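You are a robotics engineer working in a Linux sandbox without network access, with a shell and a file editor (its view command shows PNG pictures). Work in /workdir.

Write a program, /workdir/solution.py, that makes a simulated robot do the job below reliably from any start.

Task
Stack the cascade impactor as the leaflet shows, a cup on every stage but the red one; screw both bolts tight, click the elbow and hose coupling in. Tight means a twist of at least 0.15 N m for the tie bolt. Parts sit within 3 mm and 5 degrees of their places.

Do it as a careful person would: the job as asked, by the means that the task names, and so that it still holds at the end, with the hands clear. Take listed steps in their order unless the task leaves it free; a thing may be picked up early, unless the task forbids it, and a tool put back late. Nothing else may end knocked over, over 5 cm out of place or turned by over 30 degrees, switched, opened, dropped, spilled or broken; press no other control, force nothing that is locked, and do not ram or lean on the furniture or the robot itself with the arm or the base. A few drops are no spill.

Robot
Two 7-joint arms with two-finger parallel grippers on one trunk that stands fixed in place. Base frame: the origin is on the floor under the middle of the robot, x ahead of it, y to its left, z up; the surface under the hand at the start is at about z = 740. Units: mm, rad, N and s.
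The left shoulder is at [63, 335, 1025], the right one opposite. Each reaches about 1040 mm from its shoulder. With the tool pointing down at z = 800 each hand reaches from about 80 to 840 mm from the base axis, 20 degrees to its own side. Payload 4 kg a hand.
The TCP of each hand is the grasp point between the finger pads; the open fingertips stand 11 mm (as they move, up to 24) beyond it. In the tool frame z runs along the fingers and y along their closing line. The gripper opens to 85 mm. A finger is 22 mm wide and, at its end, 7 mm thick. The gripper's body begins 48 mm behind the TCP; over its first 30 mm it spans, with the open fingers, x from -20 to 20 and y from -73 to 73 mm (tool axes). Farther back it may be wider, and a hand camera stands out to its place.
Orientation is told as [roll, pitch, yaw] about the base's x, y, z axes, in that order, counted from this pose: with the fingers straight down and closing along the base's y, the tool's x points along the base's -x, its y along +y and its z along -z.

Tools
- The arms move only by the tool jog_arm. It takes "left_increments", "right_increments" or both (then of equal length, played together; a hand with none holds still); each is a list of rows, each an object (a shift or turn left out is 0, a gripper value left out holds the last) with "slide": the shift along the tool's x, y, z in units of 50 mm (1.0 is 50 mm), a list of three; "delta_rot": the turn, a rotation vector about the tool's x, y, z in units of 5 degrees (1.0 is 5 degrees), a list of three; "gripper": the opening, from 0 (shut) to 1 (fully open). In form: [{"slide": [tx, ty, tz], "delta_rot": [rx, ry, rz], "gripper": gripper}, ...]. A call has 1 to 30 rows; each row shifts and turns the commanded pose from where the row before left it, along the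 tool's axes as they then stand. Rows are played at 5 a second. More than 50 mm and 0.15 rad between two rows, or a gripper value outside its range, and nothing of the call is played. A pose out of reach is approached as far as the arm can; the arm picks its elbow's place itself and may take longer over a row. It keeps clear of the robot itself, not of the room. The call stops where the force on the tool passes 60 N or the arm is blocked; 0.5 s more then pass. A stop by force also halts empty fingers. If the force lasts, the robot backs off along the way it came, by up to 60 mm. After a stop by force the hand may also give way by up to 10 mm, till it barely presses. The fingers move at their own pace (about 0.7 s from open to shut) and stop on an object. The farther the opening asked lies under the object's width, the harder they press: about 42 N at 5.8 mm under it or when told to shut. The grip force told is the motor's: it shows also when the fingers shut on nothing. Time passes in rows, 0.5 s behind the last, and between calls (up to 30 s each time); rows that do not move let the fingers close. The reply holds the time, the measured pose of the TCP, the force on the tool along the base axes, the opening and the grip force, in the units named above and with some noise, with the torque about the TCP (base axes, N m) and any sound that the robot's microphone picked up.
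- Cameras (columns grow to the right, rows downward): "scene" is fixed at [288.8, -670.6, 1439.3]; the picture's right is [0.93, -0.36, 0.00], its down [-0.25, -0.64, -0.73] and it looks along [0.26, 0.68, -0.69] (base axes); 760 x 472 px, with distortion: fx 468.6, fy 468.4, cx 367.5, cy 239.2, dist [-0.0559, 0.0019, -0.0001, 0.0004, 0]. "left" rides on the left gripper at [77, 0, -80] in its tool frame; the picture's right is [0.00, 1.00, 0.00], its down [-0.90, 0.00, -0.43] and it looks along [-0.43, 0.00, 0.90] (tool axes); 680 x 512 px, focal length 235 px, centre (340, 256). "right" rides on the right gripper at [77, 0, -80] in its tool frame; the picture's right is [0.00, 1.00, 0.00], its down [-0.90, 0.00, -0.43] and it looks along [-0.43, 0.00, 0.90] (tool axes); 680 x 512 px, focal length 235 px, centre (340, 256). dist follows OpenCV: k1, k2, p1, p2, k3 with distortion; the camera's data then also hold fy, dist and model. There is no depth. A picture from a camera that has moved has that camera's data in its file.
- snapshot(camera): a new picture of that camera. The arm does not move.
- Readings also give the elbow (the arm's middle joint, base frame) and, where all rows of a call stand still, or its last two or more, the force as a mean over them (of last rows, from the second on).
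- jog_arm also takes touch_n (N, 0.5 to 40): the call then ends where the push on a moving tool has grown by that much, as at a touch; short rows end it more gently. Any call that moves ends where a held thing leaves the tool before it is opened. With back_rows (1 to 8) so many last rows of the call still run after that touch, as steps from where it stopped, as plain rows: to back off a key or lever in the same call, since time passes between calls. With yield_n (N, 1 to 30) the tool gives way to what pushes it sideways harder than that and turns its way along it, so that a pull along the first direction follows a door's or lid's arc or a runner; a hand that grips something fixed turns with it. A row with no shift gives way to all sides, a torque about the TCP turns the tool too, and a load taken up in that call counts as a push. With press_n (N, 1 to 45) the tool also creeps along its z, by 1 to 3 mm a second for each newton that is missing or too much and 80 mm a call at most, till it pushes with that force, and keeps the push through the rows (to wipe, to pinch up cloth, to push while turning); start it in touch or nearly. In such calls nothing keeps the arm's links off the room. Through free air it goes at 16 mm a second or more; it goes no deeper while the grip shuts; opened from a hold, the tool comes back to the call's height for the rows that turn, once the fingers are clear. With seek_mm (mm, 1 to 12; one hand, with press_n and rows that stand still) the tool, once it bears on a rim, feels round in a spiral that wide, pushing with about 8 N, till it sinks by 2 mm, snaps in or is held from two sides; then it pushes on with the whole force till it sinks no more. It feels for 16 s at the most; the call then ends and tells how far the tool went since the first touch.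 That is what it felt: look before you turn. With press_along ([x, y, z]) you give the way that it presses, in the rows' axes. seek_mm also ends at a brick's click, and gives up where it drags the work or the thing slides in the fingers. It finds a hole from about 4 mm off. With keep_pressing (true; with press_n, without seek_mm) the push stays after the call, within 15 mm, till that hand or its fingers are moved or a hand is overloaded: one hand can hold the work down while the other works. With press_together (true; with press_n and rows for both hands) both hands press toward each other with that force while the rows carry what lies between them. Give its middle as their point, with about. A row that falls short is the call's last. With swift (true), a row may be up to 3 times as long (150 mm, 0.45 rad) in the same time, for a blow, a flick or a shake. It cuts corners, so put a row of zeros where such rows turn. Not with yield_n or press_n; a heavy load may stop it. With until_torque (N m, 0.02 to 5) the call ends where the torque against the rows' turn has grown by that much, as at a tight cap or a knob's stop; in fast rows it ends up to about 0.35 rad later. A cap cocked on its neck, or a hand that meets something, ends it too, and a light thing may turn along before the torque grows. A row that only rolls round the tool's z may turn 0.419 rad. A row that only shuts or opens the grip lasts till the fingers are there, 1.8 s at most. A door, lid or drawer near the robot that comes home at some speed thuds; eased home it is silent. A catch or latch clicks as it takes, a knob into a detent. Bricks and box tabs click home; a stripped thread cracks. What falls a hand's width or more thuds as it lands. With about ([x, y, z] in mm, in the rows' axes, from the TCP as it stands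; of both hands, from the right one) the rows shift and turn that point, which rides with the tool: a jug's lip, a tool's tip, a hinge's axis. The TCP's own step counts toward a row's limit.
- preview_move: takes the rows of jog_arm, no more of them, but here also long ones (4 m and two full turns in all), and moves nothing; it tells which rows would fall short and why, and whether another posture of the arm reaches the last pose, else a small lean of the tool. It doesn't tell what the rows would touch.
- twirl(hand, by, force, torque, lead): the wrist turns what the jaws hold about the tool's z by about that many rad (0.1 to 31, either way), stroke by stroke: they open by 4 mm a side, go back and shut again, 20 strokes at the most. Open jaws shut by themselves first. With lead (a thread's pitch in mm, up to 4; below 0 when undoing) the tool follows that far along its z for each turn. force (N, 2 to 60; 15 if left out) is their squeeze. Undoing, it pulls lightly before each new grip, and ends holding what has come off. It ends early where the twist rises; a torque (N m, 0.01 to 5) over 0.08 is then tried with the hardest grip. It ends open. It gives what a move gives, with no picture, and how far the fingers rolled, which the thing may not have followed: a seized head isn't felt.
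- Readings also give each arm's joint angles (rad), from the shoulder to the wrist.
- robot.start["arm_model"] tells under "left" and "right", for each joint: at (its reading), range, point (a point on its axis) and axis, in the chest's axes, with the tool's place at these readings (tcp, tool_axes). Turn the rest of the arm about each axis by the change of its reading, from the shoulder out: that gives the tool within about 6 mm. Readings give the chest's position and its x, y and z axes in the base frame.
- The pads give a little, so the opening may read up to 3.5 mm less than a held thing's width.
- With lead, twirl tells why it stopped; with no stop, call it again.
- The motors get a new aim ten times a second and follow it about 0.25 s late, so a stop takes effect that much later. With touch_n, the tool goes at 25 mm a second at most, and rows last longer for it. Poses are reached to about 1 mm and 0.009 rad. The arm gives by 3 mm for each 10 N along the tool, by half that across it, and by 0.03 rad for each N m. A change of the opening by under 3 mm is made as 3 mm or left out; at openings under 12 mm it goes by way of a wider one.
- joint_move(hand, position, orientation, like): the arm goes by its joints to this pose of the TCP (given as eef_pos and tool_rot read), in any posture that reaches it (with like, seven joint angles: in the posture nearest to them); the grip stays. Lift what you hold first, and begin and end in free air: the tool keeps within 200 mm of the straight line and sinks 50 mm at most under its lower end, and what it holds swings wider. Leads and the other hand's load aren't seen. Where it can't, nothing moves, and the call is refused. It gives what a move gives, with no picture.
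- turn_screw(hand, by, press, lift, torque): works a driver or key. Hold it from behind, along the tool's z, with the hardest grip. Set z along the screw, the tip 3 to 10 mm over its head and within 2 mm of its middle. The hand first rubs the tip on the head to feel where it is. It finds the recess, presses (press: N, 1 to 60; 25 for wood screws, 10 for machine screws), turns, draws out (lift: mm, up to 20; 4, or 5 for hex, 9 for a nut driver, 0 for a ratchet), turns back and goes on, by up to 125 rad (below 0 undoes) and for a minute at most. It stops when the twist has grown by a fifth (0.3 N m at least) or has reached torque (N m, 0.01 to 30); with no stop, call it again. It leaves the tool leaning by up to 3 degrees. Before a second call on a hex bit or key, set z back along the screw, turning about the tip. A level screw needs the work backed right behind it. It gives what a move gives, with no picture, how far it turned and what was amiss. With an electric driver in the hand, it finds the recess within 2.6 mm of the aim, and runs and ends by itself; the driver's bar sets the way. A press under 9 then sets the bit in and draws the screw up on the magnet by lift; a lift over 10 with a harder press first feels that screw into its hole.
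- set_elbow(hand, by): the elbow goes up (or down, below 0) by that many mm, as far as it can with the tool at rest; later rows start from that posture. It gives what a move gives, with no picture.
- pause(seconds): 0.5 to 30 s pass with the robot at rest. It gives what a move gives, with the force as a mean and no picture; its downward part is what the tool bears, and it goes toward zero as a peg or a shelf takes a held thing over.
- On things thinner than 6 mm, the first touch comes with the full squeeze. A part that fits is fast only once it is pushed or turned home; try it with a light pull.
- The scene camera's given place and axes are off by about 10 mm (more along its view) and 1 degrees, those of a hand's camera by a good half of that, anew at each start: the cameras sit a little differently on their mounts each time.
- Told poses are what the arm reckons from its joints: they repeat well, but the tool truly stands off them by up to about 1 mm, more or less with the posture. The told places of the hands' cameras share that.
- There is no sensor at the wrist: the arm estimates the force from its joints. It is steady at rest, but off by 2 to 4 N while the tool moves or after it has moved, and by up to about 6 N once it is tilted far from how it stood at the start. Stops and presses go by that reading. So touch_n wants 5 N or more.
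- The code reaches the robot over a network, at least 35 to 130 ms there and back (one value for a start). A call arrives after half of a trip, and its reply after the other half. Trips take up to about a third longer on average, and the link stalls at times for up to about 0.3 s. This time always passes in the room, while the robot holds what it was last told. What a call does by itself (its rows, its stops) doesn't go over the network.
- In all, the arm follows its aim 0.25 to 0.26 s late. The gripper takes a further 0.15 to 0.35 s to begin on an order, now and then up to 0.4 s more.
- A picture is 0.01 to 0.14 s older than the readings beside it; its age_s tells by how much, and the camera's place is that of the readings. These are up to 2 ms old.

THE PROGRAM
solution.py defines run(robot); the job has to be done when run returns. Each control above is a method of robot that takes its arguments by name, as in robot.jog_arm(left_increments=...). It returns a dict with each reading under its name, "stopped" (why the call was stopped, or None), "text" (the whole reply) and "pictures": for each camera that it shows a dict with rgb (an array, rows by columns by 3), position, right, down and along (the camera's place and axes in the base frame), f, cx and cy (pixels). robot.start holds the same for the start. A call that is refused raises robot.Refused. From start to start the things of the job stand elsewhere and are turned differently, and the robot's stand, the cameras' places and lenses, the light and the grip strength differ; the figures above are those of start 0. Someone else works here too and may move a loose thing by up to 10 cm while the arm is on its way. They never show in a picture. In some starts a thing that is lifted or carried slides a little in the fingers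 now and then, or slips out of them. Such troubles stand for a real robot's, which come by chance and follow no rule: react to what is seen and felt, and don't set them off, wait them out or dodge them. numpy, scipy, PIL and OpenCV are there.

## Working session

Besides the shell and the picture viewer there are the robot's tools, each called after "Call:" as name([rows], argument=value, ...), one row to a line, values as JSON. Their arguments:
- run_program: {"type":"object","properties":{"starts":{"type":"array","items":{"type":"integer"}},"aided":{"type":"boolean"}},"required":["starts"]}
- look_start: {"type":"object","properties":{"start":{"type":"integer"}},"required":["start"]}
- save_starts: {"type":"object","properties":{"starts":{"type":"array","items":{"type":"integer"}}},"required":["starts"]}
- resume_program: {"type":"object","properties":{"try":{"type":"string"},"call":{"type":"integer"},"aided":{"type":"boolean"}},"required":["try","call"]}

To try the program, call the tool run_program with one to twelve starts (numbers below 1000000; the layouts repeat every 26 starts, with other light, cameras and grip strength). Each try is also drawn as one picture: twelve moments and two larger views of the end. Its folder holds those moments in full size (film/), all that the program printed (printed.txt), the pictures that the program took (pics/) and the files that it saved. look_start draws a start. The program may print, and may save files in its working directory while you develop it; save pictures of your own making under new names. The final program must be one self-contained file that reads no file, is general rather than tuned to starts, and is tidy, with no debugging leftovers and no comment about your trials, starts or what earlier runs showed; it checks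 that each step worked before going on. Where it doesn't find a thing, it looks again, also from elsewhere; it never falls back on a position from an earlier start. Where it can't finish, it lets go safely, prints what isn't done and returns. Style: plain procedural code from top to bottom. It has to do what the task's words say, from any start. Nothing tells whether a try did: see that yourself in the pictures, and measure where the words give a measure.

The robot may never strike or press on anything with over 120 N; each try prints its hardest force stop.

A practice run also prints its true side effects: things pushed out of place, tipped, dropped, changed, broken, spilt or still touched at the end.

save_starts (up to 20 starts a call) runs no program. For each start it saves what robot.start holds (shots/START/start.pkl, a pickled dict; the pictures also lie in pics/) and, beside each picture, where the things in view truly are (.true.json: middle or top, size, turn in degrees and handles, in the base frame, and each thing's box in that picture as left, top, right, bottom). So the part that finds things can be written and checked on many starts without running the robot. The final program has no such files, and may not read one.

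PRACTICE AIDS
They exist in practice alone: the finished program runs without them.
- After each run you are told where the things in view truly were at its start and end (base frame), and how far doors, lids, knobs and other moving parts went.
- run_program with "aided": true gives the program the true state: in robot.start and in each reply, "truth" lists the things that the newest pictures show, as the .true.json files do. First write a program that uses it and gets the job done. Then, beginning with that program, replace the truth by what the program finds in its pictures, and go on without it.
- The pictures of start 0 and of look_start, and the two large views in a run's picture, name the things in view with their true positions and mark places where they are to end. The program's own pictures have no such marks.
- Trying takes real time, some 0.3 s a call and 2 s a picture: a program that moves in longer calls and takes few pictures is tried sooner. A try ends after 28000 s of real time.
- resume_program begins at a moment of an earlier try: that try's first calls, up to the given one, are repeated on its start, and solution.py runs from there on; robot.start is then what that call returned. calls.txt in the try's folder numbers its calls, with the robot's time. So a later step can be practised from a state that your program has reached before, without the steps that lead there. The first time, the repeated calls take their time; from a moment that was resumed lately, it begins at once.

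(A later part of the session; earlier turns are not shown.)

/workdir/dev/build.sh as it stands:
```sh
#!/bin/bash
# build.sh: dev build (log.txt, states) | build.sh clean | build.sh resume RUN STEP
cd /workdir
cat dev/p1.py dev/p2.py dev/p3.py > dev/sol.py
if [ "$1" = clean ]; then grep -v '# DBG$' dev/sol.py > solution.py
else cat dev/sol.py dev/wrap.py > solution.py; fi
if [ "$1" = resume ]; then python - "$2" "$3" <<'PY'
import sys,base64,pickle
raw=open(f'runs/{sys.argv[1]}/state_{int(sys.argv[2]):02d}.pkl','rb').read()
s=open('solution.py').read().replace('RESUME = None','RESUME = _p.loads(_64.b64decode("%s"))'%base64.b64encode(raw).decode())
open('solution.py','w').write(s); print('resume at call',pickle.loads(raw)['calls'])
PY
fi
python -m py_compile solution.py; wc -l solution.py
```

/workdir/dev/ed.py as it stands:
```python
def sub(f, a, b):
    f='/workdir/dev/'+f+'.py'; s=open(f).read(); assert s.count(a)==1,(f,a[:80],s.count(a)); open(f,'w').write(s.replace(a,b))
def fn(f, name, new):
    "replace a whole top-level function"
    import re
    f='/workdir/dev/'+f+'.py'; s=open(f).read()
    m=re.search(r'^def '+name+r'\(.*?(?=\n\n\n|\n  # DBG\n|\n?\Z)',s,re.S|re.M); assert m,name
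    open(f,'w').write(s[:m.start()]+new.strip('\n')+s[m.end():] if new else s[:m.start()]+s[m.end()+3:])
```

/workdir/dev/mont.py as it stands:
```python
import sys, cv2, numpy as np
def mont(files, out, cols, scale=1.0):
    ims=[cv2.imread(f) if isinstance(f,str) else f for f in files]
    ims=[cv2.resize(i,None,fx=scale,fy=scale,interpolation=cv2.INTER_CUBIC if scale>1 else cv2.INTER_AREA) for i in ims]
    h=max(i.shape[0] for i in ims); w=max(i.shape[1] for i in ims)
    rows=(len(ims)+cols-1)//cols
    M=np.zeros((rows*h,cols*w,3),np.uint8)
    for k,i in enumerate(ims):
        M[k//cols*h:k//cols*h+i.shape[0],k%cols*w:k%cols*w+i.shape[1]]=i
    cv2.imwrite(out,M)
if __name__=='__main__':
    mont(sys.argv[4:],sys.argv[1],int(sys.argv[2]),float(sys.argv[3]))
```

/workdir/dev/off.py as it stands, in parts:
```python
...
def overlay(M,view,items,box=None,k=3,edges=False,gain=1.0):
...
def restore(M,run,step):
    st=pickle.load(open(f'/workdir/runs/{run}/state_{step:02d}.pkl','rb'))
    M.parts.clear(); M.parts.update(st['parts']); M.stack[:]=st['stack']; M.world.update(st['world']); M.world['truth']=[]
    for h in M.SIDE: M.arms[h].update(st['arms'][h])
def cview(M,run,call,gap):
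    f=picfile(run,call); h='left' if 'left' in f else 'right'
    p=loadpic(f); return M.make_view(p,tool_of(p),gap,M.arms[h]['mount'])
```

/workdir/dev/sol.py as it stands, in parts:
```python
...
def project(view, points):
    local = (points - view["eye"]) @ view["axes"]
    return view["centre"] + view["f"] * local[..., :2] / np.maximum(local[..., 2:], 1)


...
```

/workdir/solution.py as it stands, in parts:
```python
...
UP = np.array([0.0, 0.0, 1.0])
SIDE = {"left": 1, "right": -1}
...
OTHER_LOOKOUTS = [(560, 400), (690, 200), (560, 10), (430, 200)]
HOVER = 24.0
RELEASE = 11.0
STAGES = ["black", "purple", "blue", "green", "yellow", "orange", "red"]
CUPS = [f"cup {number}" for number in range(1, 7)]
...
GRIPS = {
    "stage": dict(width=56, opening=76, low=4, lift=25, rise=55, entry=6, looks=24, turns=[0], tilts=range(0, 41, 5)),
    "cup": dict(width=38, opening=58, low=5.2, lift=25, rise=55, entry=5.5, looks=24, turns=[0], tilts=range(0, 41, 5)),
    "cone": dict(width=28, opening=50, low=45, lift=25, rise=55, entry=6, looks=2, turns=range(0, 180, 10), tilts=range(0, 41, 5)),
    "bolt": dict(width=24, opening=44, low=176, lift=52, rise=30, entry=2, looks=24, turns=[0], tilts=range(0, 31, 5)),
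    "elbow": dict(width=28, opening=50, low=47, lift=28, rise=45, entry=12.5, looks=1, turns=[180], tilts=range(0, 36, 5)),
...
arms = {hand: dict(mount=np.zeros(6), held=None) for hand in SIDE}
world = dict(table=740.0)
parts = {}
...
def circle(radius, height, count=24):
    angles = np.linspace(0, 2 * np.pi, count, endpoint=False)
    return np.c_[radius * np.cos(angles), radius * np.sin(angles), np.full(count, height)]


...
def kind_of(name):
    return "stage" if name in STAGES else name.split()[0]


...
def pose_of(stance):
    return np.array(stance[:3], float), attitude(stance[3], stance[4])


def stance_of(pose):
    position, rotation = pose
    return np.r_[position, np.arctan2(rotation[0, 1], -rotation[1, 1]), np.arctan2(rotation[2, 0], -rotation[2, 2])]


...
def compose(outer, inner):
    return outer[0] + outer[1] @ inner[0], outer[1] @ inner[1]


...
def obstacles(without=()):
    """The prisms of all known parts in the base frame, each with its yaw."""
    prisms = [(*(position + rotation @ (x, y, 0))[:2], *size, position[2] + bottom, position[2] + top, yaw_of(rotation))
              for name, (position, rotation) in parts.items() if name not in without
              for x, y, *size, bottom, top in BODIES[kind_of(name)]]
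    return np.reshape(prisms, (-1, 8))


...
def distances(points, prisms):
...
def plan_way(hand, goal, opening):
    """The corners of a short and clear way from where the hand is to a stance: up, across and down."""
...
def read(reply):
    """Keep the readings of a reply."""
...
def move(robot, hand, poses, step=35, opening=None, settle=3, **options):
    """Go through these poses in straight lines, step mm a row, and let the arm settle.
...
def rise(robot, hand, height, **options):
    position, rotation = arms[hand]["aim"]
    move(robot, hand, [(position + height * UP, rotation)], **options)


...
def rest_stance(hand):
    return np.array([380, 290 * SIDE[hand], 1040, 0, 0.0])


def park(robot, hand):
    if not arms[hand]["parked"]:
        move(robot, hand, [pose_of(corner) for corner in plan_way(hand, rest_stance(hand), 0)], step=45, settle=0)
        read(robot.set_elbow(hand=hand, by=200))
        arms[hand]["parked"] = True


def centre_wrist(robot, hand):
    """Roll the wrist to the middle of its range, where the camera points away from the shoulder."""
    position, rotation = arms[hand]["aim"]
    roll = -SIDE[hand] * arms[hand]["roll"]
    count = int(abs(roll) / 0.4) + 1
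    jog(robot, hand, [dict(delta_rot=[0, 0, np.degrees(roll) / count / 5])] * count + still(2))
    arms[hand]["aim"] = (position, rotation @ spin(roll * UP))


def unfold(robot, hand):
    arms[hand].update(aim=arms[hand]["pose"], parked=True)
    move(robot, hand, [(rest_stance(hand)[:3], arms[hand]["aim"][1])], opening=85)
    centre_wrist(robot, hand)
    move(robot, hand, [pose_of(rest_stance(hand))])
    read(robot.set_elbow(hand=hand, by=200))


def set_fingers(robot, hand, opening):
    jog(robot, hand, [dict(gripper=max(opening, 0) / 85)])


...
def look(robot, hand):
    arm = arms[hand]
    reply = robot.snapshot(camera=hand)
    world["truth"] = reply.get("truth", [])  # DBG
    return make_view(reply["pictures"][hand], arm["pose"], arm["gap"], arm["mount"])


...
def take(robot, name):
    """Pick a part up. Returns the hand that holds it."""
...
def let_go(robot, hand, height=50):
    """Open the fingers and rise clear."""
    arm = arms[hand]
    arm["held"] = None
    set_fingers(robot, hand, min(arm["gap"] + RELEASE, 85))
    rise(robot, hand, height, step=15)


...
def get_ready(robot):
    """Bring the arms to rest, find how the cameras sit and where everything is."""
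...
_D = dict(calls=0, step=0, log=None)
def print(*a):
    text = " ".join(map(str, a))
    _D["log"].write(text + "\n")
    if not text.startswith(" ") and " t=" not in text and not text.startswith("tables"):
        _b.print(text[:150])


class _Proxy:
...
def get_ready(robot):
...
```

```bash
cd /workdir; python - <<'EOF'
import sys; sys.path.insert(0,'dev')
from ed import *
fn('p2','park','''
def park(robot, hand):
    """Bring a hand to rest, and its arm into the elbow-up posture that the plans count on."""
    arm, rest = arms[hand], rest_stance(hand)
    if not arm["parked"]:
        move(robot, hand, [pose_of(corner) for corner in plan_way(hand, rest, 0)], step=45, settle=0)
        try:
            read(robot.joint_move(hand=hand, position=rest[:3].tolist(), orientation=[0, 0, np.pi], like=REST_JOINTS))
            print("    parked", hand, np.round(world["reply"][hand + "_joint angles"], 2), (arm["pose"][0] - rest[:3]).round(1))  # DBG
        except robot.Refused:
            print("    joint move refused")  # DBG
            read(robot.set_elbow(hand=hand, by=200))
        arm["parked"] = True
''')
fn('p2','unfold','''
def unfold(robot, hand):
    """Draw a hand back from wherever it starts."""
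    arms[hand].update(aim=arms[hand]["pose"], parked=False)
    move(robot, hand, [(rest_stance(hand)[:3], arms[hand]["aim"][1])], opening=85)
    centre_wrist(robot, hand)
    park(robot, hand)
''')
sub('p1','''HOVER = 24.0''','''REST_JOINTS = [0.12, 0.05, 0.0, 1.82, 0.0, 1.26, -0.12]
HOVER = 24.0''')
EOF
cat > dev/sliptest.py <<'EOF'


def run(robot):
    np.set_printoptions(suppress=True, legacy="1.25", linewidth=200)
    _D.update(log=open("log.txt", "w", buffering=1), t0=_t.time())
    try:
        _slips(_Proxy(robot))
    except Exception:
        print(_tb.format_exc()); _b.print(_tb.format_exc()[-500:])


def _slips(robot):
    get_ready(robot)
    rng = np.random.default_rng(1)
    def free(name):
        pr = obstacles([name]); best = (-1, None)
        for d in circle(1, 0, 16):
            pts = parts[name][0] + 6 * UP + d * np.arange(0, 81, 20)[:, None]
            c = distances(pts, pr).min()
            if pts[:, 0].min() > 450 and pts[:, 0].max() < 760 and c > best[0]: best = (c, d)
        return best
    names = sorted(STAGES + CUPS, key=lambda n: -free(n)[0])[:8]
    cycles = 0
    for name in names * 3:
        if name not in parts or _t.time() - _D["t0"] > 1500: continue
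        kind = kind_of(name); width = GRIPS[kind]["width"]
        hand = take(robot, name) if True else None
        arm = arms[hand]; d = free(name)[1]
        p, R = arm["aim"]; p = p - 25 * UP
        under, height = 7, 25
        for k in range(8):
            try:
                if k:
                    under, height = [(7, 80), (2.5, 80), (7, 80), (2.5, 80), (7, 25), (2.5, 25)][cycles % 6]
                    set_fingers(robot, hand, width - under); arm["held"] = name
                    g = (arm["gap"], world["reply"][hand + "_grip_force"])
                    print("  cycle", name, under, height, g)
                    rise(robot, hand, 25, step=12, settle=0)
                cycles += 1
                move(robot, hand, [(p + height * UP, R), (p + height * UP + 70 * d, R), (p + height * UP, R), (p + height * UP + 70 * d, R), (p + height * UP, R), (p + 8 * UP, R)], settle=0)
                move(robot, hand, [(p, R)], step=4, settle=1, touch_n=7)
                arm["held"] = None
                set_fingers(robot, hand, width + 11)
            except RuntimeError as e:
                at = compose(arm["pose"], arm["load"])[0] - parts[name][0]
                let_go(robot, hand, 110)
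                look(robot, hand)
                others = [v[0] for n, v in parts.items() if n != name]
                near = [t for t in world["truth"] if kind in t["name"] and min(np.linalg.norm((np.array(t["centre"]) - o)[:2]) for o in others) > 8]
                near.sort(key=lambda t: np.linalg.norm(np.array(t["centre"]) - parts[name][0]))
                t = near[0] if near else None
                print(f"SLIP c{cycles} {kind} under {under} h {height} tilt {np.degrees(stance_of((p, R))[4]):.0f} at {at.round()} ->", t and ((np.array(t["centre"]) - parts[name][0]).round(), t["tilt"]))
                if t and t["tilt"] < 5: parts[name] = (np.r_[t["centre"][:2], world["table"]], np.eye(3))
                else: parts[kind + " ghost " + name] = parts.pop(name) if not t else (np.r_[t["centre"][:2], world["table"]], np.eye(3)); parts.pop(name, None)
                break
        else:
            rise(robot, hand, 60)
    print("cycles", cycles)
EOF
dev/build.sh; python - <<'EOF'
s=open('solution.py').read()+open('dev/sliptest.py').read()
s=s.replace('hand = take(robot, name) if True else None','''try: hand = take(robot, name)
        except RuntimeError as e:
            print("  take:", e)
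            for h in SIDE:
                if not arms[h]["parked"]: let_go(robot, h)
            continue''')
open('solution.py','w').write(s)
EOF
python -m py_compile solution.py
```

```text
1361 solution.py
```

Call:
run_program(starts=[33,12,40,19,134], aided=true)

```text
start 33: the program ran to its end; ended at 936 s after 486 calls; force stops 0; side effects: none; picture: runs/025_start33/film.png
truly, at the start (base frame, mm): black filter stage middle [483.0, 258.0, 753.0], turned -24.0 degrees; collection cup middle [598.0, -156.0, 746.0], turned 90.0 degrees; purple jet stage middle [674.0, 159.0, 753.0], turned -60.0 degrees; collection cup middle [624.0, -336.0, 746.0], turned 141.0 degrees; blue jet stage middle [626.0, 339.0, 753.0], turned -92.0 degrees; collection cup middle [660.0, -207.0, 746.0], turned 93.0 degrees; green jet stage middle [516.0, 51.0, 753.0], turned -10.0 degrees; collection cup middle [577.0, -471.0, 746.0], turned -169.0 degrees; yellow jet stage middle [520.0, 161.0, 753.0], turned 72.0 degrees; collection cup middle [751.0, -73.0, 746.0], turned -164.0 degrees; orange jet stage middle [504.0, 413.0, 753.0], turned 8.0 degrees; collection cup middle [489.0, -138.0, 746.0], turned -40.0 degrees; red jet stage middle [597.0, 251.0, 753.0], turned -172.0 degrees; inlet cone middle [768.0, 130.0, 769.0], turned -91.0 degrees; tie bolt middle [743.0, -176.0, 838.0], turned -94.0 degrees; tie bolt middle [739.0, -236.0, 838.0], turned -94.0 degrees
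truly, at the end (base frame, mm): black filter stage middle [577.0, 271.0, 764.0], turned -153.0 degrees; collection cup middle [598.0, -156.0, 746.0], turned 90.0 degrees; purple jet stage middle [724.0, 311.0, 752.0], turned 50.0 degrees; collection cup middle [624.0, -336.0, 746.0], turned 141.0 degrees; blue jet stage middle [723.0, 427.0, 753.0], turned -86.0 degrees; collection cup middle [660.0, -207.0, 746.0], turned 93.0 degrees; green jet stage middle [520.0, 47.0, 753.0], turned -19.0 degrees; collection cup middle [577.0, -471.0, 746.0], turned -169.0 degrees; yellow jet stage middle [520.0, 161.0, 753.0], turned 72.0 degrees; collection cup middle [751.0, -73.0, 746.0], turned -164.0 degrees; orange jet stage middle [506.0, 420.0, 753.0], turned 10.0 degrees; collection cup middle [489.0, -138.0, 746.0], turned -40.0 degrees; red jet stage middle [603.0, 250.0, 753.0], turned -171.0 degrees; inlet cone middle [768.0, 130.0, 769.0], turned -91.0 degrees; tie bolt middle [743.0, -176.0, 838.0], turned -94.0 degrees; tie bolt middle [739.0, -236.0, 838.0], turned -94.0 degrees
SLIP c14 stage under 7 h 80 tilt 5 at [ 0.  0. 25.] -> (array([ 5., -3., 13.]), 0)
SLIP c20 stage under 2.5 h 80 tilt 5 at [-16.  40.  79.] -> (array([95., 12., 24.]), 134)
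SLIP c56 stage under 2.5 h 80 tilt 5 at [ 4. 12. 79.] -> (array([ 46., 125.,  13.]), 0)
SLIP c60 stage under 2.5 h 25 tilt 5 at [ 3.  1. 25.] -> (array([78., 24., 13.]), 0)
SLIP c64 stage under 7 h 25 tilt 5 at [ 0.  0. 25.] -> (array([ 1., -0., 13.]), 0)
SLIP c67 stage under 7 h 80 tilt 5 at [-20. -50.  80.] -> (array([20., 58., 23.]), 141)
SLIP c72 stage under 2.5 h 25 tilt 5 at [14. 35. 25.] -> (array([ 22., -52.,  12.]), 180)
cycles 72

start 12: the program ran to its end; ended at 1066 s after 557 calls; force stops 0; side effects: none; picture: runs/025_start12/film.png
truly, at the start (base frame, mm): black filter stage middle [493.0, 217.0, 753.0], turned -136.0 degrees; collection cup middle [769.0, -62.0, 746.0], turned -109.0 degrees; purple jet stage middle [664.0, 106.0, 753.0], turned -91.0 degrees; collection cup middle [483.0, -196.0, 746.0], turned 86.0 degrees; blue jet stage middle [616.0, 188.0, 753.0], turned 28.0 degrees; collection cup middle [577.0, -238.0, 746.0], turned -62.0 degrees; green jet stage middle [576.0, 79.0, 753.0], turned 43.0 degrees; collection cup middle [490.0, -309.0, 746.0], turned 171.0 degrees; yellow jet stage middle [645.0, 312.0, 753.0], turned 15.0 degrees; collection cup middle [581.0, -314.0, 746.0], turned 129.0 degrees; orange jet stage middle [522.0, -57.0, 753.0], turned -6.0 degrees; collection cup middle [561.0, -445.0, 746.0], turned -62.0 degrees; red jet stage middle [800.0, 213.0, 753.0], turned -89.0 degrees; inlet cone middle [791.0, 66.0, 769.0], turned 82.0 degrees; tie bolt middle [700.0, -227.0, 838.0], turned -80.0 degrees; tie bolt middle [710.0, -286.0, 838.0], turned -80.0 degrees
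truly, at the end (base frame, mm): black filter stage middle [491.0, 278.0, 753.0], turned -136.0 degrees; collection cup middle [769.0, -62.0, 746.0], turned -109.0 degrees; purple jet stage middle [661.0, 106.0, 753.0], turned -93.0 degrees; collection cup middle [483.0, -196.0, 746.0], turned 86.0 degrees; blue jet stage middle [611.0, 185.0, 753.0], turned 26.0 degrees; collection cup middle [577.0, -238.0, 746.0], turned -62.0 degrees; green jet stage middle [576.0, 79.0, 753.0], turned 43.0 degrees; collection cup middle [490.0, -309.0, 746.0], turned 171.0 degrees; yellow jet stage middle [703.0, 337.0, 753.0], turned 18.0 degrees; collection cup middle [581.0, -314.0, 746.0], turned 129.0 degrees; orange jet stage middle [524.0, -53.0, 753.0], turned -18.0 degrees; collection cup middle [561.0, -445.0, 746.0], turned -62.0 degrees; red jet stage middle [800.0, 213.0, 753.0], turned -89.0 degrees; inlet cone middle [791.0, 66.0, 769.0], turned 82.0 degrees; tie bolt middle [700.0, -227.0, 838.0], turned -80.0 degrees; tie bolt middle [710.0, -286.0, 838.0], turned -80.0 degrees
SLIP c1 stage under 7 h 25 tilt 10 at [14.  7. 24.] -> (array([57., 23., 14.]), 0)
SLIP c16 stage under 2.5 h 80 tilt 10 at [-1.  1. 81.] -> (array([ 9.,  4., 14.]), 0)
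SLIP c29 stage under 2.5 h 25 tilt 10 at [-1.  0. 30.] -> (array([-0.,  1., 14.]), 0)
SLIP c38 stage under 7 h 25 tilt 10 at [ 1. 43. 24.] -> (array([-1., 62., 14.]), 0)
SLIP c44 stage under 7 h 80 tilt 10 at [-2.  1. 25.] -> (array([-5.,  2., 14.]), 0)
SLIP c46 stage under 7 h 25 tilt 10 at [-1.  1. 25.] -> (array([ 2.,  1., 14.]), 0)
SLIP c85 stage under 2.5 h 80 tilt 10 at [-2. -0. 26.] -> (array([-5., -5., 14.]), 0)
cycles 85

start 40: the program ran to its end; ended at 803 s after 418 calls; force stops 0; side effects: none; picture: runs/025_start40/film.png
truly, at the start (base frame, mm): black filter stage middle [547.0, 235.0, 753.0], turned -22.0 degrees; collection cup middle [545.0, -156.0, 746.0], turned 109.0 degrees; purple jet stage middle [802.0, 263.0, 753.0], turned -61.0 degrees; collection cup middle [822.0, -203.0, 746.0], turned 113.0 degrees; blue jet stage middle [638.0, 381.0, 753.0], turned -159.0 degrees; collection cup middle [473.0, -87.0, 746.0], turned 46.0 degrees; green jet stage middle [772.0, -49.0, 753.0], turned 94.0 degrees; collection cup middle [651.0, -320.0, 746.0], turned -110.0 degrees; yellow jet stage middle [523.0, -6.0, 753.0], turned -109.0 degrees; collection cup middle [617.0, -191.0, 746.0], turned -56.0 degrees; orange jet stage middle [532.0, 362.0, 753.0], turned 117.0 degrees; collection cup middle [553.0, -318.0, 746.0], turned 108.0 degrees; red jet stage middle [511.0, 101.0, 753.0], turned -158.0 degrees; inlet cone middle [668.0, 138.0, 769.0], turned 158.0 degrees; tie bolt middle [726.0, -145.0, 838.0], turned -89.0 degrees; tie bolt middle [727.0, -205.0, 838.0], turned -89.0 degrees
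truly, at the end (base frame, mm): black filter stage middle [655.0, 207.0, 753.0], turned -30.0 degrees; collection cup middle [545.0, -156.0, 746.0], turned 109.0 degrees; purple jet stage middle [802.0, 263.0, 753.0], turned -61.0 degrees; collection cup middle [822.0, -203.0, 746.0], turned 113.0 degrees; blue jet stage middle [648.0, 402.0, 753.0], turned -162.0 degrees; collection cup middle [473.0, -87.0, 746.0], turned 46.0 degrees; green jet stage middle [772.0, -49.0, 753.0], turned 94.0 degrees; collection cup middle [651.0, -320.0, 746.0], turned -110.0 degrees; yellow jet stage middle [523.0, -6.0, 753.0], turned -109.0 degrees; collection cup middle [617.0, -191.0, 746.0], turned -56.0 degrees; orange jet stage middle [532.0, 362.0, 753.0], turned 123.0 degrees; collection cup middle [553.0, -318.0, 746.0], turned 108.0 degrees; red jet stage middle [512.0, 176.0, 753.0], turned -154.0 degrees; inlet cone middle [668.0, 138.0, 769.0], turned 158.0 degrees; tie bolt middle [726.0, -145.0, 838.0], turned -89.0 degrees; tie bolt middle [727.0, -205.0, 838.0], turned -89.0 degrees
SLIP c7 stage under 7 h 80 tilt 5 at [ 0.  1. 54.] -> (array([ 19., -14.,  14.]), 0)
SLIP c11 stage under 7 h 25 tilt 5 at [-43.  44.  25.] -> (array([-8., -1., 14.]), 0)
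SLIP c14 stage under 2.5 h 80 tilt 10 at [56.  1. 80.] -> (array([-13.,  28.,  14.]), 0)
SLIP c23 stage under 7 h 25 tilt 5 at [45. 44. 26.] -> (array([ 4.,  2., 14.]), 0)
SLIP c25 stage under 7 h 80 tilt 5 at [-15.  35.  80.] -> (array([11., 11., 14.]), 0)
SLIP c26 stage under 7 h 80 tilt 30 at [ 0.  1. 25.] -> (array([-1.,  0., 14.]), 0)
SLIP c49 stage under 7 h 80 tilt 5 at [ 1. 25. 81.] -> (array([-0., 65., 14.]), 0)
SLIP c52 stage under 2.5 h 80 tilt 10 at [69. -0. 79.] -> (array([25., -6., 14.]), 0)
cycles 60

start 19: the program ran to its end; ended at 938 s after 495 calls; force stops 0; side effects: none; picture: runs/025_start19/film.png
truly, at the start (base frame, mm): black filter stage middle [537.0, 238.0, 753.0], turned 3.0 degrees; collection cup middle [564.0, -527.0, 746.0], turned -162.0 degrees; purple jet stage middle [779.0, -72.0, 753.0], turned 145.0 degrees; collection cup middle [789.0, -212.0, 746.0], turned -25.0 degrees; blue jet stage middle [519.0, 350.0, 753.0], turned -139.0 degrees; collection cup middle [536.0, -306.0, 746.0], turned -137.0 degrees; green jet stage middle [582.0, 114.0, 753.0], turned -110.0 degrees; collection cup middle [515.0, -201.0, 746.0], turned -165.0 degrees; yellow jet stage middle [481.0, -106.0, 753.0], turned 129.0 degrees; collection cup middle [504.0, 84.0, 746.0], turned -96.0 degrees; orange jet stage middle [760.0, 287.0, 753.0], turned -58.0 degrees; collection cup middle [874.0, -374.0, 746.0], turned 69.0 degrees; red jet stage middle [650.0, 276.0, 753.0], turned 141.0 degrees; inlet cone middle [718.0, 132.0, 769.0], turned -26.0 degrees; tie bolt middle [687.0, -207.0, 838.0], turned -104.0 degrees; tie bolt middle [672.0, -265.0, 838.0], turned -104.0 degrees
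truly, at the end (base frame, mm): black filter stage middle [540.0, 236.0, 753.0], turned 11.0 degrees; collection cup middle [564.0, -527.0, 746.0], turned -162.0 degrees; purple jet stage middle [779.0, -72.0, 753.0], turned 145.0 degrees; collection cup middle [789.0, -212.0, 746.0], turned -25.0 degrees; blue jet stage middle [522.0, 353.0, 753.0], turned -139.0 degrees; collection cup middle [536.0, -306.0, 746.0], turned -137.0 degrees; green jet stage middle [582.0, 114.0, 753.0], turned -110.0 degrees; collection cup middle [515.0, -201.0, 746.0], turned -165.0 degrees; yellow jet stage middle [481.0, -106.0, 753.0], turned 131.0 degrees; collection cup middle [504.0, 84.0, 746.0], turned -96.0 degrees; orange jet stage middle [759.0, 304.0, 753.0], turned -57.0 degrees; collection cup middle [874.0, -374.0, 746.0], turned 69.0 degrees; red jet stage middle [650.0, 277.0, 753.0], turned 146.0 degrees; inlet cone middle [718.0, 132.0, 769.0], turned -26.0 degrees; tie bolt middle [687.0, -207.0, 838.0], turned -104.0 degrees; tie bolt middle [672.0, -265.0, 838.0], turned -104.0 degrees
SLIP c13 stage under 7 h 80 tilt 10 at [-1.  2. 68.] -> (array([-0., 15., 13.]), 0)
cycles 77

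start 134: the program ran to its end; ended at 998 s after 498 calls; force stops 0; side effects: none; picture: runs/025_start134/film.png
truly, at the start (base frame, mm): black filter stage middle [567.0, 384.0, 753.0], turned -142.0 degrees; collection cup middle [721.0, -479.0, 746.0], turned 73.0 degrees; purple jet stage middle [663.0, 108.0, 753.0], turned -178.0 degrees; collection cup middle [557.0, -67.0, 746.0], turned 36.0 degrees; blue jet stage middle [598.0, 277.0, 753.0], turned -117.0 degrees; collection cup middle [538.0, -174.0, 746.0], turned 127.0 degrees; green jet stage middle [841.0, -184.0, 753.0], turned -74.0 degrees; collection cup middle [820.0, -416.0, 746.0], turned -121.0 degrees; yellow jet stage middle [809.0, 138.0, 753.0], turned -21.0 degrees; collection cup middle [562.0, -464.0, 746.0], turned -148.0 degrees; orange jet stage middle [550.0, 137.0, 753.0], turned -141.0 degrees; collection cup middle [531.0, -241.0, 746.0], turned -99.0 degrees; red jet stage middle [701.0, 215.0, 753.0], turned -91.0 degrees; inlet cone middle [823.0, 305.0, 769.0], turned 132.0 degrees; tie bolt middle [677.0, -237.0, 838.0], turned -75.0 degrees; tie bolt middle [693.0, -295.0, 838.0], turned -75.0 degrees
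truly, at the end (base frame, mm): black filter stage middle [559.0, 374.0, 753.0], turned -139.0 degrees; collection cup middle [721.0, -479.0, 746.0], turned 73.0 degrees; purple jet stage middle [711.0, 89.0, 753.0], turned 176.0 degrees; collection cup middle [557.0, -67.0, 746.0], turned 36.0 degrees; blue jet stage middle [578.0, 288.0, 753.0], turned -102.0 degrees; collection cup middle [538.0, -174.0, 746.0], turned 127.0 degrees; green jet stage middle [841.0, -184.0, 753.0], turned -74.0 degrees; collection cup middle [820.0, -416.0, 746.0], turned -121.0 degrees; yellow jet stage middle [809.0, 138.0, 753.0], turned -21.0 degrees; collection cup middle [562.0, -464.0, 746.0], turned -148.0 degrees; orange jet stage middle [556.0, 141.0, 753.0], turned -146.0 degrees; collection cup middle [531.0, -241.0, 746.0], turned -99.0 degrees; red jet stage middle [703.0, 209.0, 753.0], turned -101.0 degrees; inlet cone middle [823.0, 305.0, 769.0], turned 132.0 degrees; tie bolt middle [677.0, -237.0, 838.0], turned -75.0 degrees; tie bolt middle [693.0, -295.0, 838.0], turned -75.0 degrees
SLIP c49 stage under 2.5 h 80 tilt 20 at [-0. -1. 25.] -> (array([ 0.,  3., 13.]), 0)
SLIP c55 stage under 2.5 h 80 tilt 20 at [ 1. -1. 24.] -> (array([ 4., -3., 13.]), 0)
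SLIP c59 stage under 7 h 25 tilt 15 at [ 31. -12.  24.] -> (array([ 47., -21.,  13.]), 0)
SLIP c69 stage under 7 h 80 tilt 20 at [ 2. -1. 55.] -> (array([-11., -13.,  13.]), 0)
SLIP c74 stage under 2.5 h 80 tilt 20 at [30. 13. 78.] -> (array([-22.,   6.,  13.]), 0)
cycles 74
```

```bash
cd /workdir; for s in 33 12 40 19 134; do echo == $s; grep -m4 'parked\|refused' runs/025_start$s/log.txt; grep ' cycle ' runs/025_start$s/log.txt | awk '{print $3,$5,$6}' | sort | uniq -c | sort -rn | head -4; grep -c 'take:' runs/025_start$s/log.txt; done; grep -B7 'SLIP c72\|SLIP c20\|SLIP c67\|SLIP c56' runs/025_start33/log.txt | grep -v '     err' | cut -c1-170
```

```text
== 33
    parked left [ 0.19  0.05  0.07  1.83 -0.    1.26 -0.12] [ 0.  -0.2 -0.3]
    parked right [ 0.15  0.05  0.03  1.82 -0.    1.26 -0.12] [0.  0.5 0.3]
    parked left [ 0.28  0.05  0.16  1.83 -0.01  1.26 -0.11] [-0.1 -0.4  0.4]
    parked right [ 0.15  0.05  0.03  1.82  0.    1.26 -0.12] [ 0.  -0.2  0.6]
      4 2.5 (55.2, 19.0)
      4 2.5 (55.2, 18.1)
      3 2.5 (55.6, 18.1)
      3 2.5 (55.2, 18.4)
10
== 12
    parked left [ 0.12  0.05  0.    1.83 -0.    1.26 -0.12] [ 0.3  0.4 -0.2]
    parked right [ 0.17  0.06  0.05  1.82 -0.    1.26 -0.11] [ 0.   0.4 -0.1]
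    parked left [ 0.28  0.05  0.17  1.83 -0.01  1.26 -0.11] [-0.3  0.  -0.4]
    parked right [ 0.13  0.06  0.01  1.82 -0.    1.26 -0.12] [0.  0.4 0.3]
      5 2.5 (54.9, 16.9)
      4 7 (54.9, 35.1)
      4 2.5 (54.9, 17.3)
      3 7 (55.2, 35.0)
9
== 40
    parked left [ 0.13  0.05  0.01  1.82  0.    1.26 -0.12] [ 0.3 -0.3  0.3]
    parked right [ 0.12  0.05  0.    1.83  0.    1.26 -0.12] [-0.1  0.4  0. ]
    parked left [ 0.29  0.05  0.17  1.83 -0.01  1.26 -0.11] [-0.1 -0.3  0.4]
    parked right [ 0.28  0.05  0.17  1.83 -0.    1.26 -0.11] [0.2 0.3 0. ]
      4 2.5 (55.7, 18.7)
      3 7 (55.7, 32.1)
      3 7 (55.7, 32.0)
      3 7 (55.7, 31.9)
12
== 19
    parked left [ 0.15  0.05  0.02  1.83  0.    1.26 -0.12] [-0.2  0.2 -0.3]
    parked right [ 0.15  0.05  0.04  1.82 -0.    1.26 -0.12] [0.1 0.2 0.2]
    parked left [ 0.3   0.05  0.18  1.83 -0.01  1.26 -0.11] [-0.3 -0.3  0. ]
    parked right [ 0.16  0.05  0.04  1.83 -0.    1.26 -0.11] [0.  0.2 0.3]
      6 7 (54.8, 20.1)
      4 2.5 (54.8, 19.3)
      3 7 (55.6, 20.0)
      3 7 (54.8, 20.6)
9
== 134
    parked left [ 0.22  0.05  0.1   1.83 -0.01  1.26 -0.11] [ 0.3 -0.2  0.3]
    parked right [ 0.13  0.06  0.02  1.82 -0.    1.27 -0.11] [ 0.3 -0.4  0.1]
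    parked left [ 0.28  0.05  0.17  1.83 -0.01  1.26 -0.11] [ 0.1 -0.6  0.4]
    parked right [ 0.11  0.05 -0.01  1.83  0.    1.26 -0.12] [0.  0.  0.2]
      3 7 (55.6, 25.2)
      3 7 (55.1, 22.5)
      3 7 (54.8, 22.9)
      3 2.5 (55.1, 19.2)
9
  cycle black 2.5 80 (56.0, 19.0)
    [154] jog_arm stopped in row 5 (left hand): the held thing left the tool; the commanded pose is now the measured one 
    lost at [-16.  40.  79.] 53.2
    [157] pic left gap 
SLIP c20 stage under 2.5 h 80 tilt 5 at [-16.  40.  79.] -> (array([95., 12., 24.]), 134)
--
  cycle purple 2.5 80 (56.0, 18.7)
    [365] jog_arm stopped in row 8 (left hand): the held thing left the tool; the commanded pose is now the measured one 
    lost at [ 4. 12. 79.] 54.0
    [368] pic left gap 
SLIP c56 stage under 2.5 h 80 tilt 5 at [ 4. 12. 79.] -> (array([ 46., 125.,  13.]), 0)
--
  cycle purple 7 80 (55.6, 38.1)
    [453] jog_arm stopped in row 5 (left hand): the held thing left the tool; the commanded pose is now the measured one 
    lost at [-20. -50.  80.] 49.2
    [456] pic left gap 
SLIP c67 stage under 7 h 80 tilt 5 at [-20. -50.  80.] -> (array([20., 58., 23.]), 141)
--
  cycle blue 2.5 25 (55.6, 18.1)
    [483] jog_arm stopped in row 5 (left hand): the held thing left the tool; the commanded pose is now the measured one 
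    lost at [14. 35. 25.] 53.2
    [486] pic left gap 
SLIP c72 stage under 2.5 h 25 tilt 5 at [14. 35. 25.] -> (array([ 22., -52.,  12.]), 180)
```

```bash
cd /workdir
cat runs/025_start*/log.txt | grep 'take:' | sed 's/cup [0-9]/cup/' | sort | uniq -c; grep -B3 -m2 'take:' runs/025_start12/log.txt | cut -c1-150; for s in 32 41; do echo ==== $s; awk '/== step [0-9]+ coupling/{f=1} f' runs/021_start$s/log.txt | grep -v '      err' | sed 's/; the commanded pose.*now the measured one//; s/stopped in row .. *(right hand)://' | cut -c1-130 | head -48; done
```

```text
      1   take: black slipped out of the fingers
     46   take: no hand can get at cup
      1   take: orange slipped out of the fingers
      1   take: red slipped out of the fingers
    stock cup 6 [ 561. -446.  739.] 0.55 0 6
tables [739.2 739.4] base [650.6 -71.  739.3] -0.2
cup 6 t=44.7 right cost 355.3 at [ 561. -446.  767.] [-15.   0.]
  take: no hand can get at cup 6
--
    [125] pic left gap 
SLIP c16 stage under 2.5 h 80 tilt 10 at [-1.  1. 81.] -> (array([ 9.,  4., 14.]), 0)
cup 1 t=253.0 right cost 355.1 at [ 491. -309.  767.] [0. 0.]
  take: no hand can get at cup 1
==== 32
 == step 20 coupling call 316 real 1867 cpu 47
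coupling t=1011.5 right cost 15.7 at [ 686. -343.  816.] [ 78. -25.]
    [318] pic right gap 
    sight coupling r=0.70 moved [0.8 0.4 0. ] yaw -0.0 
    end [-1.9  0.2  0.4] [ 0.3 -0.5  0.8]
    gap 16.5 q [ 0.13  1.11 -0.11  0.86  0.5   1.4   1.02]
  put cost 10.1 at [ 611. -140.  798.] [-105.  -25.]
    [325] pic right gap 
    load steady* r=0.42 n=74 [ 0.  -0.   0.5] [0. 0. 0.] 
    load slid r=0.47 n=75 [ 2.5  0.1 -0.7] [-0.   0.2  0. ] 
    sight socket r=0.59 moved [-0.7  0.5  0. ] yaw -0.0 
    [328] jog_arm  the force on the tool changed by as much as was asked; the commanded pose now lies on the row's line, as far al
    end [0.9 0.2 8.7] [1.7 0.3 1.1]
    [329] jog_arm  it sank and bears again, or is held from two sides ['heard: snap']
    press [ 0.9  0.2 -1.1] [ 1.   0.7 -0.2]
    pull 1.7 [ 1.3  0.5 -8.2]
The impactor is assembled.
==== 41
 == step 20 coupling call 326 real 2027 cpu 46
coupling t=1038.5 right cost 16.2 at [ 718. -274.  815.] [-88. -25.]
    [328] pic right gap 
    sight coupling r=0.74 moved [0.1 2.1 0. ] yaw 0.0 
    end [-1.3  0.3 -0.2] [-2.8  0.7  1.4]
    gap 16.4 q [-0.1   1.1   0.04  0.85 -0.49  1.3  -1.25]
  put cost 10.0 at [612. -40. 798.] [-105.  -25.]
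    [334] pic right gap 
    load steady* r=0.37 n=75 [0.  0.2 1.2] [0. 0. 0.] 
    load slid r=0.47 n=78 [ 3.7  0.1 -0.2] [-0.  -0.5 -0. ] 
    sight socket r=0.57 moved [0.4 1.1 0. ] yaw -0.0 
    [337] jog_arm  the force on the tool changed by as much as was asked; the commanded pose now lies on the row's line, as far al
    end [-0.9  0.2  7.9] [-1.   0.6  2.4]
    [338] jog_arm  it sank and bears again, or is held from two sides ['heard: snap']
    press [-0.2  0.   0.4] [0.3 0.7 2.2]
    pull 2.2 [ 0.3  0.9 -6.8]
    [342] jog_arm  ['heard: pop']
coupling did not go into its place; trying again
  put cost 10.9 at [612. -39. 796.] [-105.  -25.]
    [344] pic right gap 
    load steady r=0.40 n=74 [ 0.  -0.4  0.5] [0. 0. 0.] 
    load slid* r=0.53 n=75 [ 2.9 -0.5 -0.7] [0.  0.1 0. ] 
    sight socket r=0.59 moved [0.5 0.9 0. ] yaw -0.0 
    [347] jog_arm  the force on the tool changed by as much as was asked; the commanded pose now lies on the row's line, as far al
    end [-0.4  0.3  8.7] [0.7 0.1 1.6]
    [348] jog_arm  it sank and bears again, or is held from two sides ['heard: snap']
    press [ 0.6  1.9 -0.6] [-0.3  0.7  3.8]
    pull 2.9 [-0.2 -0.8 -6.6]
    [352] jog_arm  ['heard: pop']
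coupling did not go into its place; trying again
  put cost 9.5 at [611. -42. 797.] [-105.  -25.]
    [354] pic right gap 
    load steady r=0.51 n=77 [0.  0.  0.6] [0. 0. 0.] 
    load slid* r=0.53 n=75 [0.5 0.1 0.9] [ 0.  -1.8 -0. ] 
    sight socket r=0.61 moved [0.1 0.7 0. ] yaw -0.0 
    [357] jog_arm  the force on the tool changed by as much as was asked; the commanded pose now lies on the row's line, as far al
    end [0.6 0.  9.2] [-0.2  0.6  2.4]
    [358] jog_arm  it sank and bears again, or is held from two sides ['heard: snap']
    press [0.1 1.9 0.1] [0.3 0.4 1.4]
    pull 0.4 [ 2.5  1.3 -6.9]
The impactor is assembled.
```

```bash
cd /workdir; cat dev/off.py; sed -n 372,381p runs/021_start40/calls.txt; ls runs/021_start40/pics | tail -12
```

```text
import sys,glob,json,pickle,time,os; sys.path.insert(0,'/workdir/dev')
from lib import loadpic, rpy2R
from mont import mont
import numpy as np, cv2
np.set_printoptions(suppress=True,legacy='1.25',linewidth=200)
TRUTH=pickle.load(open('/workdir/dev/truth.pkl','rb'))
def tool_of(p):
    a=np.radians(25.47); B=np.array([[0,1,0],[-np.cos(a),0,-np.sin(a)],[-np.sin(a),0,np.cos(a)]]).T
    u,_,vt=np.linalg.svd(np.array([p['right'],p['down'],p['along']]).T); R=u@vt@B.T
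    return np.array(p['position'])-R@[77,0,-80],R
def survey_views(M,s,h):
    fs=[f for f in sorted(glob.glob(f'/workdir/runs/016_start{s}/pics/*_{h}.png')) if '000_' not in f]; V=[]
    for k,f in enumerate(fs):
        r=json.load(open(f'/workdir/runs/016_start{s}/read_{h}_{k}.json'))
        p=loadpic(f); V.append(M.make_view(p,tool_of(p),r[h+'_finger_gap'],np.zeros(6)))
    return V
def overlay(M,view,items,box=None,k=3,edges=False,gain=1.0):
    if box is None:
        px=np.concatenate([M.project(view,M.shown_outline(view,dict(s,uncovered=True),p)[0]) for s,p in items]); c=(px.min(0)+px.max(0))/2; r=max(np.ptp(px,axis=0))/2+8
        box=(c[0]-r,c[1]-r,c[0]+r,c[1]+r); k=k*75/r if k<20 else k/(2*r)
    A=np.array([[k,0,-k*box[0]],[0,k,-k*box[1]]],float)
    im=cv2.warpAffine(np.clip(view['rgb'][:,:,::-1]*gain,0,255).astype(np.uint8),A,(int(k*(box[2]-box[0])),int(k*(box[3]-box[1]))),flags=cv2.INTER_CUBIC)
    dot=lambda p,c,r=1.2: cv2.circle(im,tuple(np.round((k*(p-box[:2]))*8).astype(int)),int(8*r),c,-1,cv2.LINE_AA,3)
    if edges:
        for p,w in zip(view['pixels'],view['weights']):
            if box[0]<p[0]<box[2] and box[1]<p[1]<box[3]: dot(p,(0,int(255*w),int(255*w)),0.7)
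    for s,p in items:
        P,T,_=M.shown_outline(view,s,p)
        if len(P)==0: continue
        o,w,n=M.match_edges(view,P,T,0.7)
        for q,ww in zip(M.project(view,P),w): dot(q,(0,255,0) if ww>0.4 else (0,0,255))
    return im
MOUNT0={'left':np.r_[1.8,1.2,-4.,np.radians([0.08,-0.31,0.35])],'right':np.r_[-5,-6.4,-0.3,np.radians([-0.23,0.24,0.38])]}
def view0(M,run,n,h,gap):
    p=loadpic(f'/workdir/runs/{run}_start0/pics/{n:03d}_{h}.png'); return M.make_view(p,tool_of(p),gap,MOUNT0[h])
def orthov(M,v,pose,x0,x1,y0,y1,z,res=0.25,gain=1.0,plane='xy'):
    xs=np.arange(x0,x1,res); ys=np.arange(y1,y0,-res); X,Y=np.meshgrid(xs,ys); Z=np.full_like(X,z)
    P=np.stack({'xy':[X,Y,Z],'xz':[X,Z,Y],'yz':[Z,X,Y]}[plane],-1)
    uv=M.project(v,pose[0]+P@pose[1].T).astype(np.float32)
    im=cv2.remap(np.clip(v['rgb'][:,:,::-1]*gain,0,255).astype(np.uint8),uv[...,0],uv[...,1],cv2.INTER_CUBIC)
    for x in range(int(np.ceil(x0/10))*10,int(x1),10):
        u=int((x-x0)/res); cv2.line(im,(u,0),(u,8),(0,255,255)); x%20 or cv2.putText(im,str(x),(u-8,20),0,0.35,(0,255,255))
    for y in range(int(np.ceil(y0/10))*10,int(y1),10):
        u=int((y1-y)/res); cv2.line(im,(0,u),(8,u),(0,255,255)); cv2.putText(im,str(y),(10,u+4),0,0.35,(0,255,255))
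    return im
def load_survey(M,s):
    V,table=pickle.load(open(f'/tmp/sv{s}.pkl','rb')); M.world['table']=table
    for v in V: v['tree']=M.cKDTree(M.edge_keys(v['pixels'],v['normals']))
    return V
def run_mounts(M,run):
    f=f'/tmp/mount_{run}.pkl'
    if not os.path.exists(f):
        out={}
        for h in ('left','right'):
            fs=[x for x in sorted(glob.glob(f'/workdir/runs/{run}/pics/*_{h}.png')) if '000_' not in x][:4]
            V=[]
            for x,g in zip(fs,(85.2,36,85.2,36)):
                p=loadpic(x); V.append(M.make_view(p,tool_of(p),g,np.zeros(6)))
            V,t=M.calibrate(h,V); out[h]=M.arms[h]['mount'].copy(); out[h+'t']=t
        pickle.dump(out,open(f,'wb'))
    return pickle.load(open(f,'rb'))
def rview(M,run,n,gap):
    f=glob.glob(f'/workdir/runs/{run}/pics/{n:03d}_*.png')[0]; h='left' if 'left' in f else 'right'
    p=loadpic(f); return M.make_view(p,tool_of(p),gap,run_mounts(M,run)[h])
import re
def picfile(run,call):
    calls=[int(m) for m in re.findall(r'\[(\d+)\] pic',open(f'/workdir/runs/{run}/log.txt').read())]
    fs=[f for f in sorted(glob.glob(f'/workdir/runs/{run}/pics/*.png')) if '/000_' not in f]
    return fs[calls.index(call)]
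def restore(M,run,step):
    st=pickle.load(open(f'/workdir/runs/{run}/state_{step:02d}.pkl','rb'))
    M.parts.clear(); M.parts.update(st['parts']); M.stack[:]=st['stack']; M.world.update(st['world']); M.world['truth']=[]
    for h in M.SIDE: M.arms[h].update(st['arms'][h])
def cview(M,run,call,gap):
    f=picfile(run,call); h='left' if 'left' in f else 'right'
    p=loadpic(f); return M.make_view(p,tool_of(p),gap,M.arms[h]['mount'])
372 1109.3 s jog_arm
373 1111.0 s jog_arm
374 1113.1 s jog_arm
375 1130.3 s jog_arm
376 1133.8 s jog_arm
377 1136.8 s jog_arm
378 1138.5 s jog_arm
379 1140.0 s jog_arm
380 1142.2 s jog_arm
381 1143.8 s jog_arm
406_right.json
406_right.png
417_right.json
417_right.png
425_right.json
425_right.png
436_right.json
436_right.png
438_right.json
438_right.png
450_right.json
450_right.png
```

```bash
cd /workdir; cat > dev/t9.py <<'EOF'
from off import *
import sol as M
ims=[]
for run,calls in (('021_start40',(364,371,382)),('021_start41',(328,334,344))):
    restore(M,run,20)
    for c in calls:
        v=cview(M,run,c,16.4)
        px=M.project(v,v['tool'][0][None])[0]
        box=np.array([px[0]-45,px[1]-45,px[0]+45,px[1]+45]) if c not in (364,328) else None
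        if box is None:
            px=M.project(v,(M.parts['coupling'][0]+[0,0,20])[None])[0]; box=np.array([px[0]-45,px[1]-45,px[0]+45,px[1]+45])
        else: box=box+[-15,-45,15,-15]+np.array([0,20,0,20])
        im=overlay(M,v,[],box,k=400/(box[2]-box[0])); ims.append(cv2.resize(im,(400,400)))
cv2.imwrite('/workdir/view/a.png',np.vstack([np.hstack(ims[:3]),np.hstack(ims[3:])]))
EOF
cd dev; python t9.py
```

```text
(no output)
```

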